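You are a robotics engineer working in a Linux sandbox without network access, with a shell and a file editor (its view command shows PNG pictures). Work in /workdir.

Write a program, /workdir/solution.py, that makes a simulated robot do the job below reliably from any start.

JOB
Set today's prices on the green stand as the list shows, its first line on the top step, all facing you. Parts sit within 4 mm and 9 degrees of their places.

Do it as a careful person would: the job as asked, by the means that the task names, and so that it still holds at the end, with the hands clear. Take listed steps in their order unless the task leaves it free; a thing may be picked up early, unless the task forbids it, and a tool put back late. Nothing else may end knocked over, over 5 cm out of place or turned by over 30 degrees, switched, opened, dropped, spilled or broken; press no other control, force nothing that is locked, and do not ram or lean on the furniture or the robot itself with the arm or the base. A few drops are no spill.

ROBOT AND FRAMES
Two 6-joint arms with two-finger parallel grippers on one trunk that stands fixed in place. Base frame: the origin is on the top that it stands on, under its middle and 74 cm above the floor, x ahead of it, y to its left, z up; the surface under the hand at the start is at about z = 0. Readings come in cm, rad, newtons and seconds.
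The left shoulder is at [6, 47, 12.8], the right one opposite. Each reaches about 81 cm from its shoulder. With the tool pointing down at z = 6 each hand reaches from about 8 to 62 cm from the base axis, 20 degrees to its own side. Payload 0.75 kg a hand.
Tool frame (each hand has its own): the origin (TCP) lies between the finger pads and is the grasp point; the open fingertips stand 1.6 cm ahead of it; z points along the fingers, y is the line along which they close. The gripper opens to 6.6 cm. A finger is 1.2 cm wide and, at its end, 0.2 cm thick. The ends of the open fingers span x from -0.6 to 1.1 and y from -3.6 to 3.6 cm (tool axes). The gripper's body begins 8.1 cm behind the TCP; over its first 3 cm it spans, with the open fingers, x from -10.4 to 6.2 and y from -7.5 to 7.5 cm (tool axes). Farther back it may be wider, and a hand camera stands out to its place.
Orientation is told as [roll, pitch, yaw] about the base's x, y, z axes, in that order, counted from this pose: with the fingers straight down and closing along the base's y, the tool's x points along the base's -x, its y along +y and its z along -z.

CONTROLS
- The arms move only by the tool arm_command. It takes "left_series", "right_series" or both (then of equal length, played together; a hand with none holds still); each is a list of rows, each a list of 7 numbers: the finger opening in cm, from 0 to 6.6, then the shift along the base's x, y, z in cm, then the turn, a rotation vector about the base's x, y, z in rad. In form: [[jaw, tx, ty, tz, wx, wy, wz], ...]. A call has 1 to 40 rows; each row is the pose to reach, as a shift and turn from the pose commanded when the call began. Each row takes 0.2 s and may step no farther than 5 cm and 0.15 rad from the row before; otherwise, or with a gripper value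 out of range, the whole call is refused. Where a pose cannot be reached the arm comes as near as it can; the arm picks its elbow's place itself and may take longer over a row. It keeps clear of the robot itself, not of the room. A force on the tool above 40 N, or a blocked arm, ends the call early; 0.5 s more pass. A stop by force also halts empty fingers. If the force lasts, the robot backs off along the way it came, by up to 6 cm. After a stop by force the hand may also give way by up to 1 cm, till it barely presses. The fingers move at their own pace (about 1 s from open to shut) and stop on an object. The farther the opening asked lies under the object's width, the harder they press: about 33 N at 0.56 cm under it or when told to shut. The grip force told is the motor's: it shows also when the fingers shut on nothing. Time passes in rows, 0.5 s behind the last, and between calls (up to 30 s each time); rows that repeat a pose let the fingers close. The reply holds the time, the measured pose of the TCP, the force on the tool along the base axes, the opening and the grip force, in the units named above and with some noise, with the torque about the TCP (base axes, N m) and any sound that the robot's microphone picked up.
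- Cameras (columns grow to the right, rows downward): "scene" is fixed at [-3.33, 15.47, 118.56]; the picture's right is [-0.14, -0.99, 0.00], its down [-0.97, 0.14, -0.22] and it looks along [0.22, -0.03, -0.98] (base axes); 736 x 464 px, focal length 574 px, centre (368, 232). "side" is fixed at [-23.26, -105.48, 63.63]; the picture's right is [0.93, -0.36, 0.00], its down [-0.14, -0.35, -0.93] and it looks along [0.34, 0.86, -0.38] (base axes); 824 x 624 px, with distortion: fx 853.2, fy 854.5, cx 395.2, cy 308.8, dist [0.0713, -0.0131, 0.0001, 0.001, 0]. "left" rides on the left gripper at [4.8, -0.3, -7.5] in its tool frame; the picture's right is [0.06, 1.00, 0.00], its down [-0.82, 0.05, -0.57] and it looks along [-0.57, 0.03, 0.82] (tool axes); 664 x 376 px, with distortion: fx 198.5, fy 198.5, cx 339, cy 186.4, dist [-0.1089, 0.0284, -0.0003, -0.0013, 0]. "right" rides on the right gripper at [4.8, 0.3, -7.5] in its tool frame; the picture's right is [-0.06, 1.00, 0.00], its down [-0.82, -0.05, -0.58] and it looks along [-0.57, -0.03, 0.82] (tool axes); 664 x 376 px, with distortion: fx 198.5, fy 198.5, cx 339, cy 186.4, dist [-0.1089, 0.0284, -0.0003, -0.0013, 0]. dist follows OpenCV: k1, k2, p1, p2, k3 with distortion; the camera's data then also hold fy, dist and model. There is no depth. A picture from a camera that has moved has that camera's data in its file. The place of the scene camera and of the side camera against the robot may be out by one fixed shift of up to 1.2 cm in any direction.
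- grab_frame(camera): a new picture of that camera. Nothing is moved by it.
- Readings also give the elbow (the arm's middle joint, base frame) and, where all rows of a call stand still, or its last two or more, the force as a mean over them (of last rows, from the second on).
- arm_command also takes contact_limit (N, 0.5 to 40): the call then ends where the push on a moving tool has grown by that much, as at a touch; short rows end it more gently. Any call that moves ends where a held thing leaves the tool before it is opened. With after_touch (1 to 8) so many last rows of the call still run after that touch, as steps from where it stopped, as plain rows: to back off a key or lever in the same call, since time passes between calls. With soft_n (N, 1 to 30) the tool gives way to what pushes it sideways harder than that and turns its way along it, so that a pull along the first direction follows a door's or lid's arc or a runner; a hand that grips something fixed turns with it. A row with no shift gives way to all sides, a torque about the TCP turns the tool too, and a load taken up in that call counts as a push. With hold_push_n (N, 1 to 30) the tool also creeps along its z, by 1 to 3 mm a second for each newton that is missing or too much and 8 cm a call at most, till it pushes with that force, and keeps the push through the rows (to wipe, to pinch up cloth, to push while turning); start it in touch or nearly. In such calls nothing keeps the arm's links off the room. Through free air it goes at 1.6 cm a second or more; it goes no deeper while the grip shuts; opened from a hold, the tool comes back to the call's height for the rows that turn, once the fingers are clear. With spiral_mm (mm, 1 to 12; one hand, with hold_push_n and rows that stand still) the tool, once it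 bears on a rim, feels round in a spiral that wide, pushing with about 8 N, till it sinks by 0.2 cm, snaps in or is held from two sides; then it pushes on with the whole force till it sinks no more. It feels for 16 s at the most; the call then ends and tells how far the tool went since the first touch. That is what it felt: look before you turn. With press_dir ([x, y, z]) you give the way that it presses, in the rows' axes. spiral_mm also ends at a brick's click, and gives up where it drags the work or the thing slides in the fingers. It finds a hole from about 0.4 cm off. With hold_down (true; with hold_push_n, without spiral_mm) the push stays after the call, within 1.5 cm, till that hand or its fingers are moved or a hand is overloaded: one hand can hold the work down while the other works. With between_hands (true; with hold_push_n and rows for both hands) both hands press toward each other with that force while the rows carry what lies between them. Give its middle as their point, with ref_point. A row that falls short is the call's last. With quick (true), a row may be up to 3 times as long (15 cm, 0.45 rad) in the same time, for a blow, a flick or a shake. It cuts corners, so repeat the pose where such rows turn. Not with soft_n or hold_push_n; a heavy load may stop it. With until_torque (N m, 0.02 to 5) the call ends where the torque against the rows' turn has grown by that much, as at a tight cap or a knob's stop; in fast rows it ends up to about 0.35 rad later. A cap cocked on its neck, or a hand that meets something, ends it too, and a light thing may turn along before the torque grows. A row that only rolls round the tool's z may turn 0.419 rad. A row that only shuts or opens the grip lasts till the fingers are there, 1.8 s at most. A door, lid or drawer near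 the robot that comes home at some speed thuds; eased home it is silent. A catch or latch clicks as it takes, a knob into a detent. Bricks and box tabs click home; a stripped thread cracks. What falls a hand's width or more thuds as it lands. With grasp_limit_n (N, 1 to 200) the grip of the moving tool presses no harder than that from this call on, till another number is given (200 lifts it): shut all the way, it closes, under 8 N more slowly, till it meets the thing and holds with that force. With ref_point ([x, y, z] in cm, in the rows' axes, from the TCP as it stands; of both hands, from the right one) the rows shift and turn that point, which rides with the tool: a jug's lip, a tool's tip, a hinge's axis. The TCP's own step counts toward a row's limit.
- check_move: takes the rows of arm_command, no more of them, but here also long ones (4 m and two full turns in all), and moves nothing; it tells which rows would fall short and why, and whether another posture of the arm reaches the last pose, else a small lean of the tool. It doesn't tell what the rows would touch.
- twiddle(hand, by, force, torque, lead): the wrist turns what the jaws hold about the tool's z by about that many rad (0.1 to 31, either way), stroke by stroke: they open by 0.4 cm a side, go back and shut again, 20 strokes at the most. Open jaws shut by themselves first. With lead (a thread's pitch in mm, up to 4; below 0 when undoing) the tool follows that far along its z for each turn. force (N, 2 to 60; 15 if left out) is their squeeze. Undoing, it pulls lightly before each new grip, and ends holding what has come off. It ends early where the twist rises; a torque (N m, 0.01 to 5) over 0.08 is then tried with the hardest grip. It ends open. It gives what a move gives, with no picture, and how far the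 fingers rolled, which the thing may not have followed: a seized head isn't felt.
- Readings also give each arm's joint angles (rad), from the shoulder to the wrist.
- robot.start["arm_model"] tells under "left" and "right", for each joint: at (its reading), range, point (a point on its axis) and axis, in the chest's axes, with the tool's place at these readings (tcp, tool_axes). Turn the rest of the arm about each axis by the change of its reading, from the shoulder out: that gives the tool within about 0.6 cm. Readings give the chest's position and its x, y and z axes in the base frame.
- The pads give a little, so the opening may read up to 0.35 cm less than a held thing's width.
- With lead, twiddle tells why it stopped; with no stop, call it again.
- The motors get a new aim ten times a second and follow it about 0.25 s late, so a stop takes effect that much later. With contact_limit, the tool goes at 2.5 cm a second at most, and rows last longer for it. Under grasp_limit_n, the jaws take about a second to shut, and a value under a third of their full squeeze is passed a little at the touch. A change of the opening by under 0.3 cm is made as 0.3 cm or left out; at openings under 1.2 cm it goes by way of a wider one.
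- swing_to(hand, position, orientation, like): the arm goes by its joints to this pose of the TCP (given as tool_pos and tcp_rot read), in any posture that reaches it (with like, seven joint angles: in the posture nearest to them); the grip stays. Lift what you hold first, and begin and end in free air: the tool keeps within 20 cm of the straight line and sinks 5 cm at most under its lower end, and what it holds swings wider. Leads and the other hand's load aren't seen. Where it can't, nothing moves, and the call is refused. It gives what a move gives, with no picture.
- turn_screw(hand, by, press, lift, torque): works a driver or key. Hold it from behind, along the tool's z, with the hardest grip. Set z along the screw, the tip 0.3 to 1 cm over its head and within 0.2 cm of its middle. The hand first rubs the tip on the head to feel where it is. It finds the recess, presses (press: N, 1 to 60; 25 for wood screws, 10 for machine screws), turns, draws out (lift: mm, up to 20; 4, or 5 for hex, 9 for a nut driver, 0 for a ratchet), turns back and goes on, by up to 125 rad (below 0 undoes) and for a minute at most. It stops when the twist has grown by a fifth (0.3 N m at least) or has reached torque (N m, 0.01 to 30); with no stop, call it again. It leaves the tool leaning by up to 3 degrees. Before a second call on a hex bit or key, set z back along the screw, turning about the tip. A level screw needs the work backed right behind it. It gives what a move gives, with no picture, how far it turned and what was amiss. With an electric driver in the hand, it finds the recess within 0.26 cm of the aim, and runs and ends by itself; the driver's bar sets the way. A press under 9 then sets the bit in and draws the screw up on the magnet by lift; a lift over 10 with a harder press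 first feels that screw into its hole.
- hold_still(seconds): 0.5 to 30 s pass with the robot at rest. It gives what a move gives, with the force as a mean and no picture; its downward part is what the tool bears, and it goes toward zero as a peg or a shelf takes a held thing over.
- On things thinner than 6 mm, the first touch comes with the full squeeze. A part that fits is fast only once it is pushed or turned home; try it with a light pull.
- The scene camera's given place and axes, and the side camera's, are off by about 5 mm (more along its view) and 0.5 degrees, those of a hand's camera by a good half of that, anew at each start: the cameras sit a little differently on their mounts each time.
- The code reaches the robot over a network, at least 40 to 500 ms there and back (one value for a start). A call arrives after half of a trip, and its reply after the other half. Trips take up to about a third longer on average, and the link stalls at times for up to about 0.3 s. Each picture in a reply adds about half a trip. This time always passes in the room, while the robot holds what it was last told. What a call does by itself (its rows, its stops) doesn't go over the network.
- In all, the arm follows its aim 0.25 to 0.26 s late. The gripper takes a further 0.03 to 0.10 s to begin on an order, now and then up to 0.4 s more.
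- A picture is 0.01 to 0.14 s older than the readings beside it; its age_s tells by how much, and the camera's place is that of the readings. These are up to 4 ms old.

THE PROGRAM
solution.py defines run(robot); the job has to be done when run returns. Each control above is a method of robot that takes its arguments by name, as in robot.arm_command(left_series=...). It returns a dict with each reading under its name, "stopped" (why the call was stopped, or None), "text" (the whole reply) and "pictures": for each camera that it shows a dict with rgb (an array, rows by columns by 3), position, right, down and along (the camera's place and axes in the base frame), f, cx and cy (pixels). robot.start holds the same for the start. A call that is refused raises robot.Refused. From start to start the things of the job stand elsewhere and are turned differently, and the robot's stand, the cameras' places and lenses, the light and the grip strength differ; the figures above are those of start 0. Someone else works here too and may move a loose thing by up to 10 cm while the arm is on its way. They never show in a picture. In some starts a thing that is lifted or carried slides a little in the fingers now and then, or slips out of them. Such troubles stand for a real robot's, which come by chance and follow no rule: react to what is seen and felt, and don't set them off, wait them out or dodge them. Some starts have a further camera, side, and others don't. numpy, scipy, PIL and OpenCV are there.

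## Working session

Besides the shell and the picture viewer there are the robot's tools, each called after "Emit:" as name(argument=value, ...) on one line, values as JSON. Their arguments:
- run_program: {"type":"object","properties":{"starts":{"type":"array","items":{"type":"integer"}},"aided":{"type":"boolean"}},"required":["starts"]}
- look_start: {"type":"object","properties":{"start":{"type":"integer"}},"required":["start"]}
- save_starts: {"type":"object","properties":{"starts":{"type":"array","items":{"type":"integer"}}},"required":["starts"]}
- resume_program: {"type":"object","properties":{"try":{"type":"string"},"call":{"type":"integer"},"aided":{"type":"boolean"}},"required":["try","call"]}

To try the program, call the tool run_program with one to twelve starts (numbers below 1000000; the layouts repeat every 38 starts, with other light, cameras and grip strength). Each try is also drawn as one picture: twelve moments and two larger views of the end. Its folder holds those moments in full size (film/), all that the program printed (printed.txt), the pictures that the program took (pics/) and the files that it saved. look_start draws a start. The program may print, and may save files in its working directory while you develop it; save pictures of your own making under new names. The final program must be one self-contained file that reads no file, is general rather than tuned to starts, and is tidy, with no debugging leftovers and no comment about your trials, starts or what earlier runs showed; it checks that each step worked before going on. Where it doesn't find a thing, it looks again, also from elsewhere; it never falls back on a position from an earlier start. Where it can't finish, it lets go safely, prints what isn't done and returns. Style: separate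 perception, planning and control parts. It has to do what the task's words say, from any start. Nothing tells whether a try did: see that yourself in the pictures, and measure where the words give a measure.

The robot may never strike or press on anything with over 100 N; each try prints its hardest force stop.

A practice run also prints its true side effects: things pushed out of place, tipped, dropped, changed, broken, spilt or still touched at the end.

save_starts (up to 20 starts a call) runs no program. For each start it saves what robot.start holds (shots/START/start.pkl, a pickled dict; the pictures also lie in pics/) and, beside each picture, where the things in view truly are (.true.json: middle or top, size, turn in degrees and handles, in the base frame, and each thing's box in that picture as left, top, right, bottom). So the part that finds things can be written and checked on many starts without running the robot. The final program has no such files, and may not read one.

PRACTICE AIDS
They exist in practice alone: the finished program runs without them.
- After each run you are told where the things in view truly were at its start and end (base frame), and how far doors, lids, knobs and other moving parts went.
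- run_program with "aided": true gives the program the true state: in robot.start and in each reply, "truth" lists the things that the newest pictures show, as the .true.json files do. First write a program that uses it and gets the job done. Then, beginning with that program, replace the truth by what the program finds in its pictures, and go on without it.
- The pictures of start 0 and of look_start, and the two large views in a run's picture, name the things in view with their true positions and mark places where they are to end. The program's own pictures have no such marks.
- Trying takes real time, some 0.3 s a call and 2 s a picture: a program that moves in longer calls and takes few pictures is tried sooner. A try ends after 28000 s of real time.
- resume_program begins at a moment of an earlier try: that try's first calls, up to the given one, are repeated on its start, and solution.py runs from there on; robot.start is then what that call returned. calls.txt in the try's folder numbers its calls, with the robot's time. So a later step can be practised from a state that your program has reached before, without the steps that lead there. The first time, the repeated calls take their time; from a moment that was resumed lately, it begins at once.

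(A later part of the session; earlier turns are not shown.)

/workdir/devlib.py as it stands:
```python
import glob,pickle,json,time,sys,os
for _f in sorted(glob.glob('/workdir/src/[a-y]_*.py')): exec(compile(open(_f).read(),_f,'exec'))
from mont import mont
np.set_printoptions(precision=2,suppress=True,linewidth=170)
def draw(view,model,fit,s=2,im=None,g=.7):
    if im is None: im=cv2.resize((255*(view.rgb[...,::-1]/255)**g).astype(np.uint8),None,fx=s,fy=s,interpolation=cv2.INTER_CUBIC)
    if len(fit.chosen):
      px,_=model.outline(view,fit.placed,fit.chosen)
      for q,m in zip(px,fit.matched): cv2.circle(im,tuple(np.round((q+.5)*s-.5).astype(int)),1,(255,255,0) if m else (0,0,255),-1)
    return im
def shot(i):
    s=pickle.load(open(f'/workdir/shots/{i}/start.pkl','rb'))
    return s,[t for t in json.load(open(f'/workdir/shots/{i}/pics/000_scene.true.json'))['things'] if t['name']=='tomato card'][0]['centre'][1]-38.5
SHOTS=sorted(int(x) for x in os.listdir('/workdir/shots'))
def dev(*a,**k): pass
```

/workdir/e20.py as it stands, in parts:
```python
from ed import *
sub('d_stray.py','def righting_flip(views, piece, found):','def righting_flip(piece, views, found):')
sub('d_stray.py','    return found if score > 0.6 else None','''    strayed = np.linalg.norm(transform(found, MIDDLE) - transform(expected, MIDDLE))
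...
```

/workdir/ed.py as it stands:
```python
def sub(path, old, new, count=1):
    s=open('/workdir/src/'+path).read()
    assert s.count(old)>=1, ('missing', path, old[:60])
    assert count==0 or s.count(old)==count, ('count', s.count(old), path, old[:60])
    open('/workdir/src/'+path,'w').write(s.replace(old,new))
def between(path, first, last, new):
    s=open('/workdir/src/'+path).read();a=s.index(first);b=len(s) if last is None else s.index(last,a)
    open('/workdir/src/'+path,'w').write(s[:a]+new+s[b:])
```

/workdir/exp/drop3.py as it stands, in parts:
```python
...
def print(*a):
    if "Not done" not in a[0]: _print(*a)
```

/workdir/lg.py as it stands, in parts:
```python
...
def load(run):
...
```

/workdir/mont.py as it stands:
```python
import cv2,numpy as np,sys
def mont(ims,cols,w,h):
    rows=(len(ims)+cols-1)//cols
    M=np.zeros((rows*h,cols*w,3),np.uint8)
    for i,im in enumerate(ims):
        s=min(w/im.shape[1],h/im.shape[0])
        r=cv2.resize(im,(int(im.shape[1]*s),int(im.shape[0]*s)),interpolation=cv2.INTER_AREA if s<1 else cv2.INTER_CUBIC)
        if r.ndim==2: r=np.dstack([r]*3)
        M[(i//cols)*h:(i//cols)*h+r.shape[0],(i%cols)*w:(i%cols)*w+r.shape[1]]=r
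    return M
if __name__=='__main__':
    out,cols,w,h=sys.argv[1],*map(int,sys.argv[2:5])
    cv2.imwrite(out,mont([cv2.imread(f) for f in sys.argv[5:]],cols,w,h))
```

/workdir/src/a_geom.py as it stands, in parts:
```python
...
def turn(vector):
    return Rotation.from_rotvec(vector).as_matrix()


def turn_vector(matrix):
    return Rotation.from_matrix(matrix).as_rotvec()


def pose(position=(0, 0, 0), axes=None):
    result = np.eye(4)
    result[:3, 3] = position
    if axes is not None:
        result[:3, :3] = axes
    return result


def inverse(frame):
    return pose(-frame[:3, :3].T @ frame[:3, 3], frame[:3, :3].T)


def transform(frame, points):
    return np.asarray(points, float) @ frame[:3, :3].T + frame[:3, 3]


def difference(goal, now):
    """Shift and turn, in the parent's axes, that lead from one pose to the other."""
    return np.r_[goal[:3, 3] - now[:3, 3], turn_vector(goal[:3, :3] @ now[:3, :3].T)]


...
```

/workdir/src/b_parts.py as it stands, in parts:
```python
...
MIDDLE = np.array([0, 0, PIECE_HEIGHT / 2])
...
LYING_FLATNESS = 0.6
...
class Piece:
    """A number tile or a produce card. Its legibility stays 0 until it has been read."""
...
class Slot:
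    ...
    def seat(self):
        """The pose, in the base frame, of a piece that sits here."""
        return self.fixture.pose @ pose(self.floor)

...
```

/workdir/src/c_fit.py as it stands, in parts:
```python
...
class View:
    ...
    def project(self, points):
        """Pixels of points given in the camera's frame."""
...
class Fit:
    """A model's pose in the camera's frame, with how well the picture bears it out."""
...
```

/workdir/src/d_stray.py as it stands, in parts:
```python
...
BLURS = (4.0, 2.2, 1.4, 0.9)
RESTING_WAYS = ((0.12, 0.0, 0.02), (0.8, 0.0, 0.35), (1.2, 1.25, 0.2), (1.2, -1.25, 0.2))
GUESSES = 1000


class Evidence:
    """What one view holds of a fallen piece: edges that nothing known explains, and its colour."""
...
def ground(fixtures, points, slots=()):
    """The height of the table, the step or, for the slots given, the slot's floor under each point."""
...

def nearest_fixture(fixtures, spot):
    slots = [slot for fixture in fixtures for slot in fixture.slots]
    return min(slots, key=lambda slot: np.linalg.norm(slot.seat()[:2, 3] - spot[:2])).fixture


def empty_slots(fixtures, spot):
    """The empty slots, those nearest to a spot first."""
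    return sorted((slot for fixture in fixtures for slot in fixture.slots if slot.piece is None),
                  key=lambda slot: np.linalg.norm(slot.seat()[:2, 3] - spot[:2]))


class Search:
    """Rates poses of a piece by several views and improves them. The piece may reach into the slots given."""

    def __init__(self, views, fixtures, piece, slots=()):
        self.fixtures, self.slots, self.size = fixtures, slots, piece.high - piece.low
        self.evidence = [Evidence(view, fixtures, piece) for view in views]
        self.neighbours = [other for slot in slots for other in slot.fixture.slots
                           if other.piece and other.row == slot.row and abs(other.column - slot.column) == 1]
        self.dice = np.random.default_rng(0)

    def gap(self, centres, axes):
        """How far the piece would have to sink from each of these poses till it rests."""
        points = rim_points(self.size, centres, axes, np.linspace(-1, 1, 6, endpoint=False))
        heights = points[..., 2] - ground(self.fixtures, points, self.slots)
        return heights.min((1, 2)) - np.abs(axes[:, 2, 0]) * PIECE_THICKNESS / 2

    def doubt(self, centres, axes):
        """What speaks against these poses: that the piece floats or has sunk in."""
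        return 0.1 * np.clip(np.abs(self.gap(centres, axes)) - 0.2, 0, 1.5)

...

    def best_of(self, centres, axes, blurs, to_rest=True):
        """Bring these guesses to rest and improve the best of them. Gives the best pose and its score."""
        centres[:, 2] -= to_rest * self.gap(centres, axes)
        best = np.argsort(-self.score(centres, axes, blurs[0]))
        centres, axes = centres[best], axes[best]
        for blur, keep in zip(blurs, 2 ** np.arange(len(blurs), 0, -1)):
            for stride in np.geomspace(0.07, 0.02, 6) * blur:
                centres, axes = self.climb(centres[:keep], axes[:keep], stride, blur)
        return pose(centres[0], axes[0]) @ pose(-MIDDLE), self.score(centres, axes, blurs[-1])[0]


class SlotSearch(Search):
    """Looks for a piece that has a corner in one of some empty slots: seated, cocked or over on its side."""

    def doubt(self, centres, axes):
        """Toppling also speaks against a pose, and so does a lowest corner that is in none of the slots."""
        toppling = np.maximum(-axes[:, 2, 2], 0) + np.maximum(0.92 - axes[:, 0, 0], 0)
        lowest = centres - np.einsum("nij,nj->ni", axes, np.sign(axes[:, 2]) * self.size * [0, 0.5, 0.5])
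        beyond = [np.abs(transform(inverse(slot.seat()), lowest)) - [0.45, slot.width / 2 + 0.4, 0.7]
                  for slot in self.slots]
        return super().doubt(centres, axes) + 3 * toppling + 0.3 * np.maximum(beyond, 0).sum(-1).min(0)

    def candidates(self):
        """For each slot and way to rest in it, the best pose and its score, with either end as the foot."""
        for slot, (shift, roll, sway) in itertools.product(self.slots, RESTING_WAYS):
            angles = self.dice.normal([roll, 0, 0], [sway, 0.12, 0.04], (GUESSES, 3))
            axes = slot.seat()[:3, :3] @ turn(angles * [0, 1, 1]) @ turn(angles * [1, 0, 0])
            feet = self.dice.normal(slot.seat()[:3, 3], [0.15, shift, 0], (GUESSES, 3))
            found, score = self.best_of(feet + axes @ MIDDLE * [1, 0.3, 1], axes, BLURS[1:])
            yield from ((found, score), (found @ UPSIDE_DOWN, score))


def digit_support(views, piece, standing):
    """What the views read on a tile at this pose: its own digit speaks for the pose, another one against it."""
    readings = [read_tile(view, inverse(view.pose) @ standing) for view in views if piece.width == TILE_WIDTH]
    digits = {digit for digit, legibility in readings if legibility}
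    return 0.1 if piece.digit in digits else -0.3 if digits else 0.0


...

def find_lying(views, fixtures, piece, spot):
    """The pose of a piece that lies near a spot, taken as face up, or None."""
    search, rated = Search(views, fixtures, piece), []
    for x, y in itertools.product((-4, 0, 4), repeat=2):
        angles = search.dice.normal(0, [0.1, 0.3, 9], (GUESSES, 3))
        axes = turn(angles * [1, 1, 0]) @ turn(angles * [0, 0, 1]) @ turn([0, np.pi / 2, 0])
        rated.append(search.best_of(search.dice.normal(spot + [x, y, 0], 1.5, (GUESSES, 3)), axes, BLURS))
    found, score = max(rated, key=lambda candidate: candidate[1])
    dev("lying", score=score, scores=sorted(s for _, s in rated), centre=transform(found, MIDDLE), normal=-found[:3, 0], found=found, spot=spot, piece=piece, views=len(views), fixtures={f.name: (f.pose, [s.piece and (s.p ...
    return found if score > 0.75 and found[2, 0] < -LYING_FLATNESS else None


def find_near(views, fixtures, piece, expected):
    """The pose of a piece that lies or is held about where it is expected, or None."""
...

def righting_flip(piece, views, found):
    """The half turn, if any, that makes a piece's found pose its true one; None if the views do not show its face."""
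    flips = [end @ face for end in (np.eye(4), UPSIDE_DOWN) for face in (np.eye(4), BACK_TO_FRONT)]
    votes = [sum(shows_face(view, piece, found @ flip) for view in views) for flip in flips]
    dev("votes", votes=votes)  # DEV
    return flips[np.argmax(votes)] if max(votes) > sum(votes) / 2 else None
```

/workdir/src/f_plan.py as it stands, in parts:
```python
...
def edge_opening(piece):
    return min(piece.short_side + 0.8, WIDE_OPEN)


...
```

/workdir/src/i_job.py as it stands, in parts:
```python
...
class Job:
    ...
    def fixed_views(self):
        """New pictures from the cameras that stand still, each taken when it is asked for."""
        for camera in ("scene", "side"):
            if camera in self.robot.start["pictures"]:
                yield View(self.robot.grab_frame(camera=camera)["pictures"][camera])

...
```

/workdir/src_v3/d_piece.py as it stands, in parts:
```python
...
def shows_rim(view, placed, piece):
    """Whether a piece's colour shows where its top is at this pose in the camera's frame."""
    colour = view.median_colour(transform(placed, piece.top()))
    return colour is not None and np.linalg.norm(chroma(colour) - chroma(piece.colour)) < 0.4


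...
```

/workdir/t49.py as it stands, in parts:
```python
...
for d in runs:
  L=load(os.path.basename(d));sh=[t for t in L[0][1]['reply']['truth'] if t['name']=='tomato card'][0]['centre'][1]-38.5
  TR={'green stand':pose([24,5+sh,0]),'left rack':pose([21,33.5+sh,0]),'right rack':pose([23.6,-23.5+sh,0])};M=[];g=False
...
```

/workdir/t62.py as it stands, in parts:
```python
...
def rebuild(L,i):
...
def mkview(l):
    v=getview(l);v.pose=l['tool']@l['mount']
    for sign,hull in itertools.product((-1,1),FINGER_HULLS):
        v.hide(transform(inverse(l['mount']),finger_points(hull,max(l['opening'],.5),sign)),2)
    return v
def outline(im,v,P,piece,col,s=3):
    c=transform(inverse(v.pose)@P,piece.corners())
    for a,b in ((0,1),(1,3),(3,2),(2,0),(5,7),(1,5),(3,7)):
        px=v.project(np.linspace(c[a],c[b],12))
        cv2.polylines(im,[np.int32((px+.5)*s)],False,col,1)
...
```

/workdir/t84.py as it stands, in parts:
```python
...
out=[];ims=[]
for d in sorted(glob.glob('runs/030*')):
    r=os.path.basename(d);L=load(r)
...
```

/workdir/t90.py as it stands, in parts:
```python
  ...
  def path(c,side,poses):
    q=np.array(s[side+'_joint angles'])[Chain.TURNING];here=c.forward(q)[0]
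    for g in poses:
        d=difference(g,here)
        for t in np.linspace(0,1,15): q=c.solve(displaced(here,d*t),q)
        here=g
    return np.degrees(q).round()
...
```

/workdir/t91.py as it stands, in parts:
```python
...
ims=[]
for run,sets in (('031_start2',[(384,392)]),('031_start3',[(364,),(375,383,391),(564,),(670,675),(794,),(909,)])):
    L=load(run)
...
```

View /workdir/v/a.png

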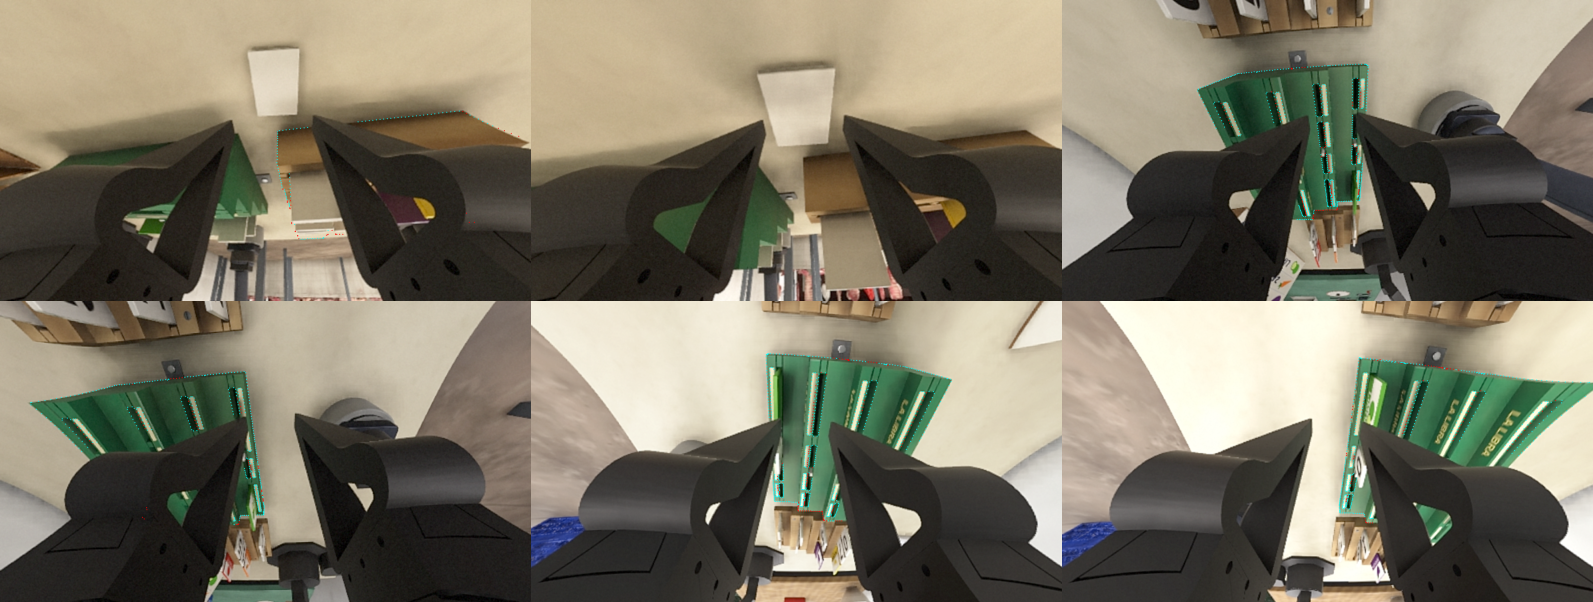

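```bash
cd /workdir && cat > t96.py <<'E'
from t62 import *
import devlib
LOG=[];devlib.dev=lambda k,**d:LOG.append((k,d))
for run in ('031_start1','031_start2','031_start3'):
    L=load(run);on=False
    for i,(k,e) in enumerate(L):
        if k=='lying': j=i
        if k=='standup':
            fx,_=rebuild(L,j);p=L[j][1]['piece'];piece=Piece(p['width'],p['colour'],p['digit']);found=L[j][1]['found'];on=True;side=e['giver'];last=np.zeros(3)
            mount=[x['mount'] for kk,x in L if kk=='look' and x['side']==side][0];print('\n',run,i,end=': ')
        if k in('edge','trouble'): on=False
        if k=='loose' and on and np.linalg.norm(e['eye'][:3,3]-last)>.7:
            last=e['eye'][:3,3]
            v=mkview(dict(pic=e['pic'],tool=e['eye']@inverse(mount),mount=mount,opening=edge_opening(piece)))
            find_near([v],fx,piece,found);d=LOG[-1][1];found=d['found']
            a=difference(inverse(e['found']@pose(MIDDLE))@found@pose(MIDDLE),np.eye(4))
            print('%.2f j%.2f/%.0f'%(d['share'],np.linalg.norm(d['jump'][:3]),np.degrees(np.linalg.norm(d['jump'][3:]))),('vs[%.2f %.2f %.2f %.0f]'%(*a[:3],np.degrees(np.linalg.norm(a[3:]))) if e['share']>.8 else ''),end=' | ')
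E
python t96.py
```

```text
 031_start1 110: 1.07 j0.07/1  | 1.05 j0.13/0  | 1.03 j0.09/1  | 0.98 j0.22/3  | 0.96 j0.60/5  | 1.03 j0.86/6  | 
 031_start2 313: 0.98 j0.25/3 vs[-0.12 -0.04 0.16 4] | 0.99 j0.24/3 vs[-0.24 0.02 0.29 3] | 1.00 j0.17/2 vs[-0.10 0.00 0.20 3] | 1.03 j0.12/1 vs[-0.16 0.01 0.23 2] | 
 031_start3 294: 1.03 j0.22/4 vs[-0.27 0.03 -0.07 5] | 0.99 j0.21/5 vs[-0.08 0.06 -0.08 2] | 1.05 j0.08/4 vs[-0.14 0.03 -0.06 4] | 1.02 j0.06/6 vs[-0.14 0.02 -0.05 2] | 
 031_start3 430: 1.03 j0.03/1  | 0.96 j0.20/13  | 0.97 j0.22/3  | 0.89 j0.29/6  | 
 031_start3 494: 0.96 j0.09/6 vs[-0.42 0.04 0.05 4] | 0.99 j0.17/10  | 1.06 j0.24/3  | 0.98 j0.27/7  | 
 031_start3 608: 0.92 j0.12/3  | 0.92 j0.87/23 vs[-0.83 0.09 0.37 33] | 0.88 j0.32/5 vs[-0.65 0.04 0.62 35] | 0.84 j0.71/13  | 
 031_start3 724: 1.06 j0.12/3 vs[-0.26 -0.02 0.01 3] | 1.09 j0.29/1 vs[-0.42 -0.02 -0.16 2] | 1.05 j0.09/3 vs[-0.31 0.03 -0.14 1] | 1.07 j0.07/5 vs[-0.30 0.04 -0.07 4] | 
 031_start3 838: 0.95 j0.09/3 vs[-0.30 -0.06 0.10 1] | 0.97 j0.12/2 vs[-0.22 -0.03 0.05 3] | 0.95 j0.04/3 vs[-0.22 -0.02 0.12 4] | 0.94 j0.09/2 vs[-0.12 -0.02 0.09 2] | 
```

```bash
cd /workdir && cat > t97.py <<'E'
from t62 import *
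n=0
for d in sorted(glob.glob('runs/030*')):
    r=os.path.basename(d);L=load(r);T0=[t for t in L[0][1]['reply']['truth'] if 'centre' in t]
    sh=[t for t in T0 if t['name']=='tomato card'][0]['centre'][1]-38.5
    seats=np.array([t['centre'] for t in T0]+[[16.2+5.2*r_,y+sh,3.4+2.2*r_] for r_ in range(4) for y in (13.5,5.5,-.1,-5.3)]);old=[]
    for i,(k,e) in enumerate(L):
        if k!='dropped': continue
        n+=1;odd=[]
        for kk,x in L[e['first']:i]:
            if kk=='grab_frame':
                for t in x['reply']['truth']:
                    if 'centre' in t and ('tile' in t['name'] or 'card' in t['name']) and np.linalg.norm(seats-t['centre'],axis=1).min()>.6 and all(np.linalg.norm(np.subtract(t['centre'],o))>.6 for o in old): odd.append(t);old.append(t['centre'])
        if n in (2,4,8,12,17,23,26,27,32): print(n,r,[(t['name'][-9:],(np.array(t['centre'])-[0,sh,0]).tolist(),t.get('yaw'),t.get('tilt')) for t in odd])
E
python t97.py
```

```text
2 030_start105 [('even tile', [29.8, -17.9, 8.0], -90.0, 1)]
4 030_start105 [('rrot card', [21.9, 30.1, 5.3], -90.0, 31)]
8 030_start11 [('four tile', [16.6, 36.7, 3.4], 2.0, 90)]
12 030_start112 [('zero tile', [25.1, -19.6, 6.8], -87.0, 1)]
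17 030_start120 [('zero tile', [16.1, -8.1, 5.0], -89.0, 0)]
23 030_start2 [('mato card', [27.3, 36.7, 6.8], -88.0, 0)]
26 030_start23 [('zero tile', [30.3, -11.8, 7.5], -91.0, 27)]
27 030_start3 []
32 030_start31 []
```

```bash
cd /workdir && cat > e21.py <<'E'
from ed import *
between('d_stray.py','def nearest_fixture(','def empty_slots(','')
between('d_stray.py','class Search:','    def gap(','''class Search:
    """Rates poses of a piece by several views and improves them.

    The piece may reach into the slots given, but not into the pieces in the neighbours given.
    """

    def __init__(self, views, fixtures, piece, slots=(), neighbours=()):
        self.fixtures, self.slots, self.neighbours, self.size = fixtures, slots, neighbours, piece.high - piece.low
        self.evidence = [Evidence(view, fixtures, piece) for view in views]
        self.dice = np.random.default_rng(0)

''')
sub('d_stray.py','blurs, to_rest=True):','blurs):')
sub('d_stray.py','to_rest * self.gap','self.gap')
sub('d_stray.py','''seated, cocked or over on its side."""
''','''seated, cocked or over on its side."""

    def __init__(self, views, fixtures, piece, slots):
        neighbours = [other for slot in slots for other in slot.fixture.slots
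                      if other.piece and other.row == slot.row and abs(other.column - slot.column) == 1]
        super().__init__(views, fixtures, piece, slots, neighbours)
''')
sub('d_stray.py','def digit_support(','''class NearSearch(Search):
    """Looks for a piece that lies or is held about where it is expected, and tilted about so."""

    def __init__(self, views, fixtures, piece, expected):
        super().__init__(views, fixtures, piece)
        self.centre, self.axes = transform(expected, MIDDLE), expected[:3, :3]

    def gap(self, centres, axes):
        return 0.0

    def doubt(self, centres, axes):
        return np.sum(0.02 * (centres - self.centre) ** 2 + 2.5 * (axes[..., 0] - self.axes[:, 0]) ** 2, 1)

    def best(self):
        steps = self.dice.normal(0, np.linspace(0, 0.9, GUESSES)[:, None], (GUESSES, 6))
        return self.best_of(self.centre + steps[:, :3], turn(steps[:, 3:] / 10) @ self.axes, BLURS)


def digit_support(''')
between('d_stray.py','def find_lying(','def righting_flip(','''def find_loose(views, fixtures, piece, spot):
    """The pose of a piece near a spot that stands outside the slots or lies, taken as face up; or None."""
    taken = [slot for fixture in fixtures for slot in fixture.slots
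             if slot.piece and np.linalg.norm(slot.seat()[:2, 3] - spot[:2]) < 13]
    search, rated = Search(views, fixtures, piece, neighbours=taken), [(None, LOOSE_SCORE)]
    for x, y, (pitch, sway) in itertools.product((-4, 0, 4), (-4, 0, 4), LOOSE_WAYS):
        angles = search.dice.normal(0, sway, (GUESSES, 3))
        axes = turn(angles * [1, 1, 0]) @ turn(angles * [0, 0, 1]) @ turn([0, pitch, 0])
        found, score = search.best_of(search.dice.normal(spot + [x, y, 0], 1.5, (GUESSES, 3)), axes, BLURS)
        stands = found[0, 0] > 0.85 and found[2, 2] > 0.8 and found[2, 3] > ground(fixtures, found[None, :3, 3]) - 0.4
        dev("cand", found=found, score=score, stands=bool(stands))  # DEV
        if stands or found[2, 0] < -LYING_FLATNESS:
            rated.append((found, score + stands * digit_support(views, piece, found)))
    found, score = max(rated, key=lambda candidate: candidate[1])
    dev("lying", score=float(score), centre=None if found is None else transform(found, MIDDLE), found=found, spot=spot, piece=piece, views=len(views), fixtures={f.name: (f.pose, [s.piece and (s.piece.width, s.piece.colour, s.trust) for s in f.slots]) for f in fixtures})  # DEV
    return found


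def find_near(views, fixtures, piece, expected):
    """The pose of a piece that is about where it is expected, or None."""
    found, score = NearSearch(views, fixtures, piece, expected).best()
    dev("loose", share=score, found=found, jump=difference(found @ pose(MIDDLE), expected @ pose(MIDDLE)), eye=views[-1].pose, expected=expected, span=99, piece=piece, views=len(views), fixtures={f.name: (f.pose, [s.piece and (s.piece.width, s.piece.colour, s.trust) for s in f.slots]) for f in fixtures})  # DEV
    strayed = np.linalg.norm(transform(found, MIDDLE) - transform(expected, MIDDLE))
    return found if score > 0.55 and strayed < 2.2 else None


''')
sub('d_stray.py','GUESSES = 1000\n','LOOSE_WAYS = ((np.pi / 2, (0.1, 0.3, 9)), (0.0, (0.1, 0.08, 0.1)))\nGUESSES, LOOSE_SCORE = 1000, 0.75\n')
E
python e21.py; cat > t85.py <<'E'
"""replay drop sets: t85.py PART"""
from t62 import *
import devlib
LOG=[];devlib.dev=lambda k,**d:LOG.append((k,d))
part=int(sys.argv[1]);out={};n=0
for d in sorted(glob.glob('runs/030*')):
    r=os.path.basename(d);L=load(r);T0=[t for t in L[0][1]['reply']['truth'] if 'centre' in t]
    sh=[t for t in T0 if t['name']=='tomato card'][0]['centre'][1]-38.5
    allseats=np.array([t['centre'] for t in T0]+[[16.2+5.2*r_,y+sh,3.4+2.2*r_] for r_ in range(4) for y in (13.5,5.5,-.1,-5.3)]);old=[]
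    for i,(k,e) in enumerate(L):
        if k!='dropped': continue
        n+=1;odd=[]
        for kk,x in L[e['first']:i]:
            if kk=='grab_frame':
                for t in x['reply']['truth']:
                    if 'centre' in t and ('tile' in t['name'] or 'card' in t['name']) and np.linalg.norm(allseats-t['centre'],axis=1).min()>.6 and all(np.linalg.norm(np.subtract(t['centre'],o))>.6 for o in old): odd.append(t);old.append(t['centre'])
        if n%2!=part: continue
        t=odd[0] if odd else None
        for j in [j for j in range(e['first'],i) if L[j][0]=='set']:
            s=L[j][1]
            if s['views']<2: continue
            fx,views=rebuild(L,j);p=s['piece'];piece=Piece(p['width'],p['colour'],p['digit'])
            rack=fx[1 if s['side']=='left' else 2];seats=np.array([transform(q.seat(),MIDDLE) for q in rack.slots])
            ds=[seats[np.argmin(np.linalg.norm(seats-u['centre'],axis=1))]-u['centre'] for u in T0 if 'centre' in u]
            off=np.median([x for x in ds if np.linalg.norm(x)<2.6],0)
            LOG.clear();find_loose(views,fx,piece,s['spot']);f=LOG[-1][1]
            out[n,j]=dict(run=r,score=f['score'],found=f['found'],true=t and np.array(t['centre'])+off,spot=s['spot'],t=t,old=np.array(old)+off if old else None,cands=[x for kk,x in LOG if kk=='cand'])
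pickle.dump(out,open(f'lo{part}.pkl','wb'))
E
cat > t98.py <<'E'
from t62 import *
def ld(t): return {**pickle.load(open(f'{t}0.pkl','rb')),**pickle.load(open(f'{t}1.pkl','rb'))}
a,b=ld('lo'),ld('st')
last=None
for (n,j),x in sorted(a.items()):
    if n!=last: print('\n',n,x['t'] and (x['t']['name'][-4:],x['t']['tilt']),end=': ');last=n
    d=lambda f:'-' if x['old'] is None else '%.1f'%np.linalg.norm(transform(f,MIDDLE)-x['old'],axis=1).min()
    u=max([c for c in x['cands'] if c['stands']],key=lambda c:c['score'],default=None)
    print('S' if b[n,j]['score']>.68 else '', '' if x['found'] is None else '%s%.2f(%s)'%('L' if x['found'][2,0]<-.6 else 'U',x['score'],d(x['found'])),'u%.2f(%s)'%(u['score'],d(u['found'])) if u and u['score']>.6 else '',end='|')
E
export OMP_NUM_THREADS=1; (timeout 570 python t85.py 0 & timeout 570 python t85.py 1; wait); python t98.py
```

```text
 1 ('tile', 90):   u0.64(20.6)| L1.05(0.2) u0.63(3.2)| L1.05(0.2) u0.72(3.7)| L1.02(0.2) u0.63(3.2)|
 2 ('tile', 1):  U1.04(0.1) u0.94(0.1)| U0.91(0.1) u0.91(0.1)| U1.07(0.1) u0.97(0.1)|
 3 None: S  u0.72(45.5)|S  u0.68(38.0)|S  u0.73(34.6)|S  u0.68(45.6)|
 4 ('card', 31):   u0.66(2.5)|  u0.65(3.5)|  u0.67(1.9)|  u0.69(1.9)|
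 5 ('tile', 90):   u0.66(17.9)| L1.05(0.2) u0.65(6.4)| L0.95(0.2) u0.70(12.0)|S L0.91(0.2) u0.78(8.4)|
 6 ('tile', 55):  L0.85(1.6) u0.68(11.8)|  | L0.78(1.1) u0.63(3.5)| L0.77(1.1) u0.64(2.9)|
 7 ('tile', 90):   u0.69(20.0)|  u0.71(11.7)|  u0.63(21.5)| L1.09(0.1) u0.83(9.4)|
 8 ('tile', 90):   u0.65(6.8)|  |  |S  u0.70(5.6)|
 9 ('tile', 83):  L0.78(0.7) u0.67(13.7)| L0.79(0.2) u0.65(10.0)| L0.87(0.1) u0.64(9.4)| L0.84(0.0) u0.69(9.7)|
 10 ('tile', 90):  L0.91(0.1) u0.62(5.1)| L0.91(0.3) u0.66(7.0)| L0.92(0.1) u0.71(1.5)| L0.91(0.1) u0.68(6.6)|
 11 ('card', 106):  L0.96(0.1) | L1.00(0.1) u0.67(4.8)| L0.97(0.1) | L0.98(0.1) u0.67(2.6)|
 12 ('tile', 1):  U0.98(0.4) u0.88(0.4)| U0.90(0.1) u0.90(0.1)| U1.04(0.1) u0.94(0.1)|
 13 ('tile', 90): S  u0.70(1.7)|S  u0.69(1.6)|S  u0.68(6.5)|S  u0.67(1.4)|
 14 ('tile', 67): S  |S  u0.61(17.3)|S  u0.65(9.8)|S  u0.63(17.8)|
 15 ('tile', 90):   u0.74(15.7)|  u0.61(3.8)| L0.75(0.5) u0.73(9.8)| L0.79(0.3) u0.64(7.2)|
 16 ('tile', 64):   u0.62(12.0)| L0.81(12.6) |  u0.71(4.6)|  u0.67(12.8)|
 17 ('tile', 0):  U1.02(0.2) u0.92(0.2)|  u0.60(14.2)|  u0.74(0.1)|
 18 ('card', 72):   |S  u0.66(1.4)|S  u0.73(1.1)|S  u0.71(1.3)|
 19 ('tile', 90):  L0.83(0.2) u0.69(0.2)| L0.88(0.2) u0.73(0.3)| L0.87(0.3) u0.75(0.1)| L0.94(0.2) u0.78(0.1)|
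 20 ('tile', 83):  L0.87(0.2) u0.70(9.5)|  u0.70(16.1)|  u0.60(10.4)| U0.78(9.5) u0.78(9.5)|
 21 ('tile', 64):   u0.71(6.4)| L0.76(0.5) u0.64(5.9)|  u0.67(14.5)|  u0.74(3.5)|
 22 ('tile', 22): S  u0.66(5.5)|S  u0.74(0.7)|S  u0.74(1.1)|S  u0.71(7.3)|
 23 ('card', 0): S U0.94(6.4) u0.94(6.4)| U0.87(0.2) u0.87(0.2)| U0.94(0.2) u0.94(0.2)|
 24 ('tile', 91):  L0.91(0.0) u0.69(4.8)| L0.75(2.3) | L0.88(0.1) u0.63(4.0)| L0.86(0.1) u0.72(2.8)|
 25 ('card', 85):   u0.61(5.4)|  u0.64(8.0)|  u0.75(1.4)|  |
 26 ('tile', 27):  U1.06(0.2) u0.96(0.2)| U0.82(0.2) u0.82(0.2)| U0.94(0.2) u0.94(0.2)| U1.06(0.2) u0.96(0.2)|
 27 None: S U0.75(-) u0.75(-)|S  u0.68(-)|S  u0.70(-)|S  u0.68(-)|
 28 None: S  u0.70(-)|S  u0.65(-)|S  u0.72(-)|S U0.80(-) u0.71(-)|
 29 None: S  u0.73(-)|S U0.80(-) u0.70(-)|S U0.75(-) u0.75(-)|S U0.85(-) u0.75(-)|
 30 ('tile', 87):  L0.94(0.2) u0.63(12.5)|  |  u0.67(8.7)| L0.93(0.2) u0.66(9.2)|
 31 ('tile', 90):  L0.94(0.1) u0.61(6.2)| L0.95(0.1) u0.65(9.6)| L0.95(0.1) u0.63(12.6)| L0.94(0.1) u0.70(6.0)|
 32 None:   u0.60(14.7)|S  u0.74(14.6)|S  u0.70(14.5)|S  u0.68(14.7)|
 33 ('card', 90):   | L1.04(0.1) | L1.03(0.1) u0.64(2.2)| L1.03(0.1) |
 34 ('tile', 116):   u0.66(17.3)|  u0.67(3.3)|  u0.67(14.0)| L0.76(0.6) u0.62(11.1)|
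```

```bash
cd /workdir && cat > t99.py <<'E'
from t62 import *
def ld(t): return {**pickle.load(open(f'{t}0.pkl','rb')),**pickle.load(open(f'{t}1.pkl','rb'))}
a=ld('lo');ims=[]
for n,q in ((23,0),(7,3),(20,3)):
    j=sorted(j for m,j in a if m==n)[q];x=a[n,j];L=load(x['run']);fx,views=rebuild(L,j);p=L[j][1]['piece'];piece=Piece(p['width'],p['colour'],p['digit'])
    u=max([c for c in x['cands'] if c['stands']],key=lambda c:c['score']);print(n,transform(u['found'],MIDDLE),np.degrees(turn_vector(u['found'][:3,:3])),x['true'],x['spot'],[shows_rim(v,inverse(v.pose)@u['found'],piece) for v in views])
    for v in views[:4]:
        im=draw(v,None,Fit(None),2);outline(im,v,u['found'],piece,(255,255,0),2)
        c=v.project(transform(inverse(v.pose)@u['found'],MIDDLE))*2
        X,Y=int(np.clip(c[0]-170,0,1328-340)),int(np.clip(c[1]-110,0,752-220));ims.append(im[Y:Y+220,X:X+340])
cv2.imwrite('v/a.png',mont(ims,4,340,220))
E
python t99.py
```

```text
23 [29.63 30.92  3.08] [-3.08 11.23  1.52] [27.74 36.9   6.8 ] [29.21 25.35 14.19] [np.False_, np.False_]
7 [ 34.79 -33.57   3.19] [ 4.24  0.24 -0.06] [ 32.42 -42.15   0.3 ] [ 32.3 -42.5   0.3] [np.True_, False, False, np.True_]
20 [ 26.56 -16.08   6.79] [-0.27 -8.84  0.05] [ 21.67 -10.86   0.6 ] [ 21.5 -11.5   0.6] [np.True_, np.False_, np.False_, np.True_]
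```

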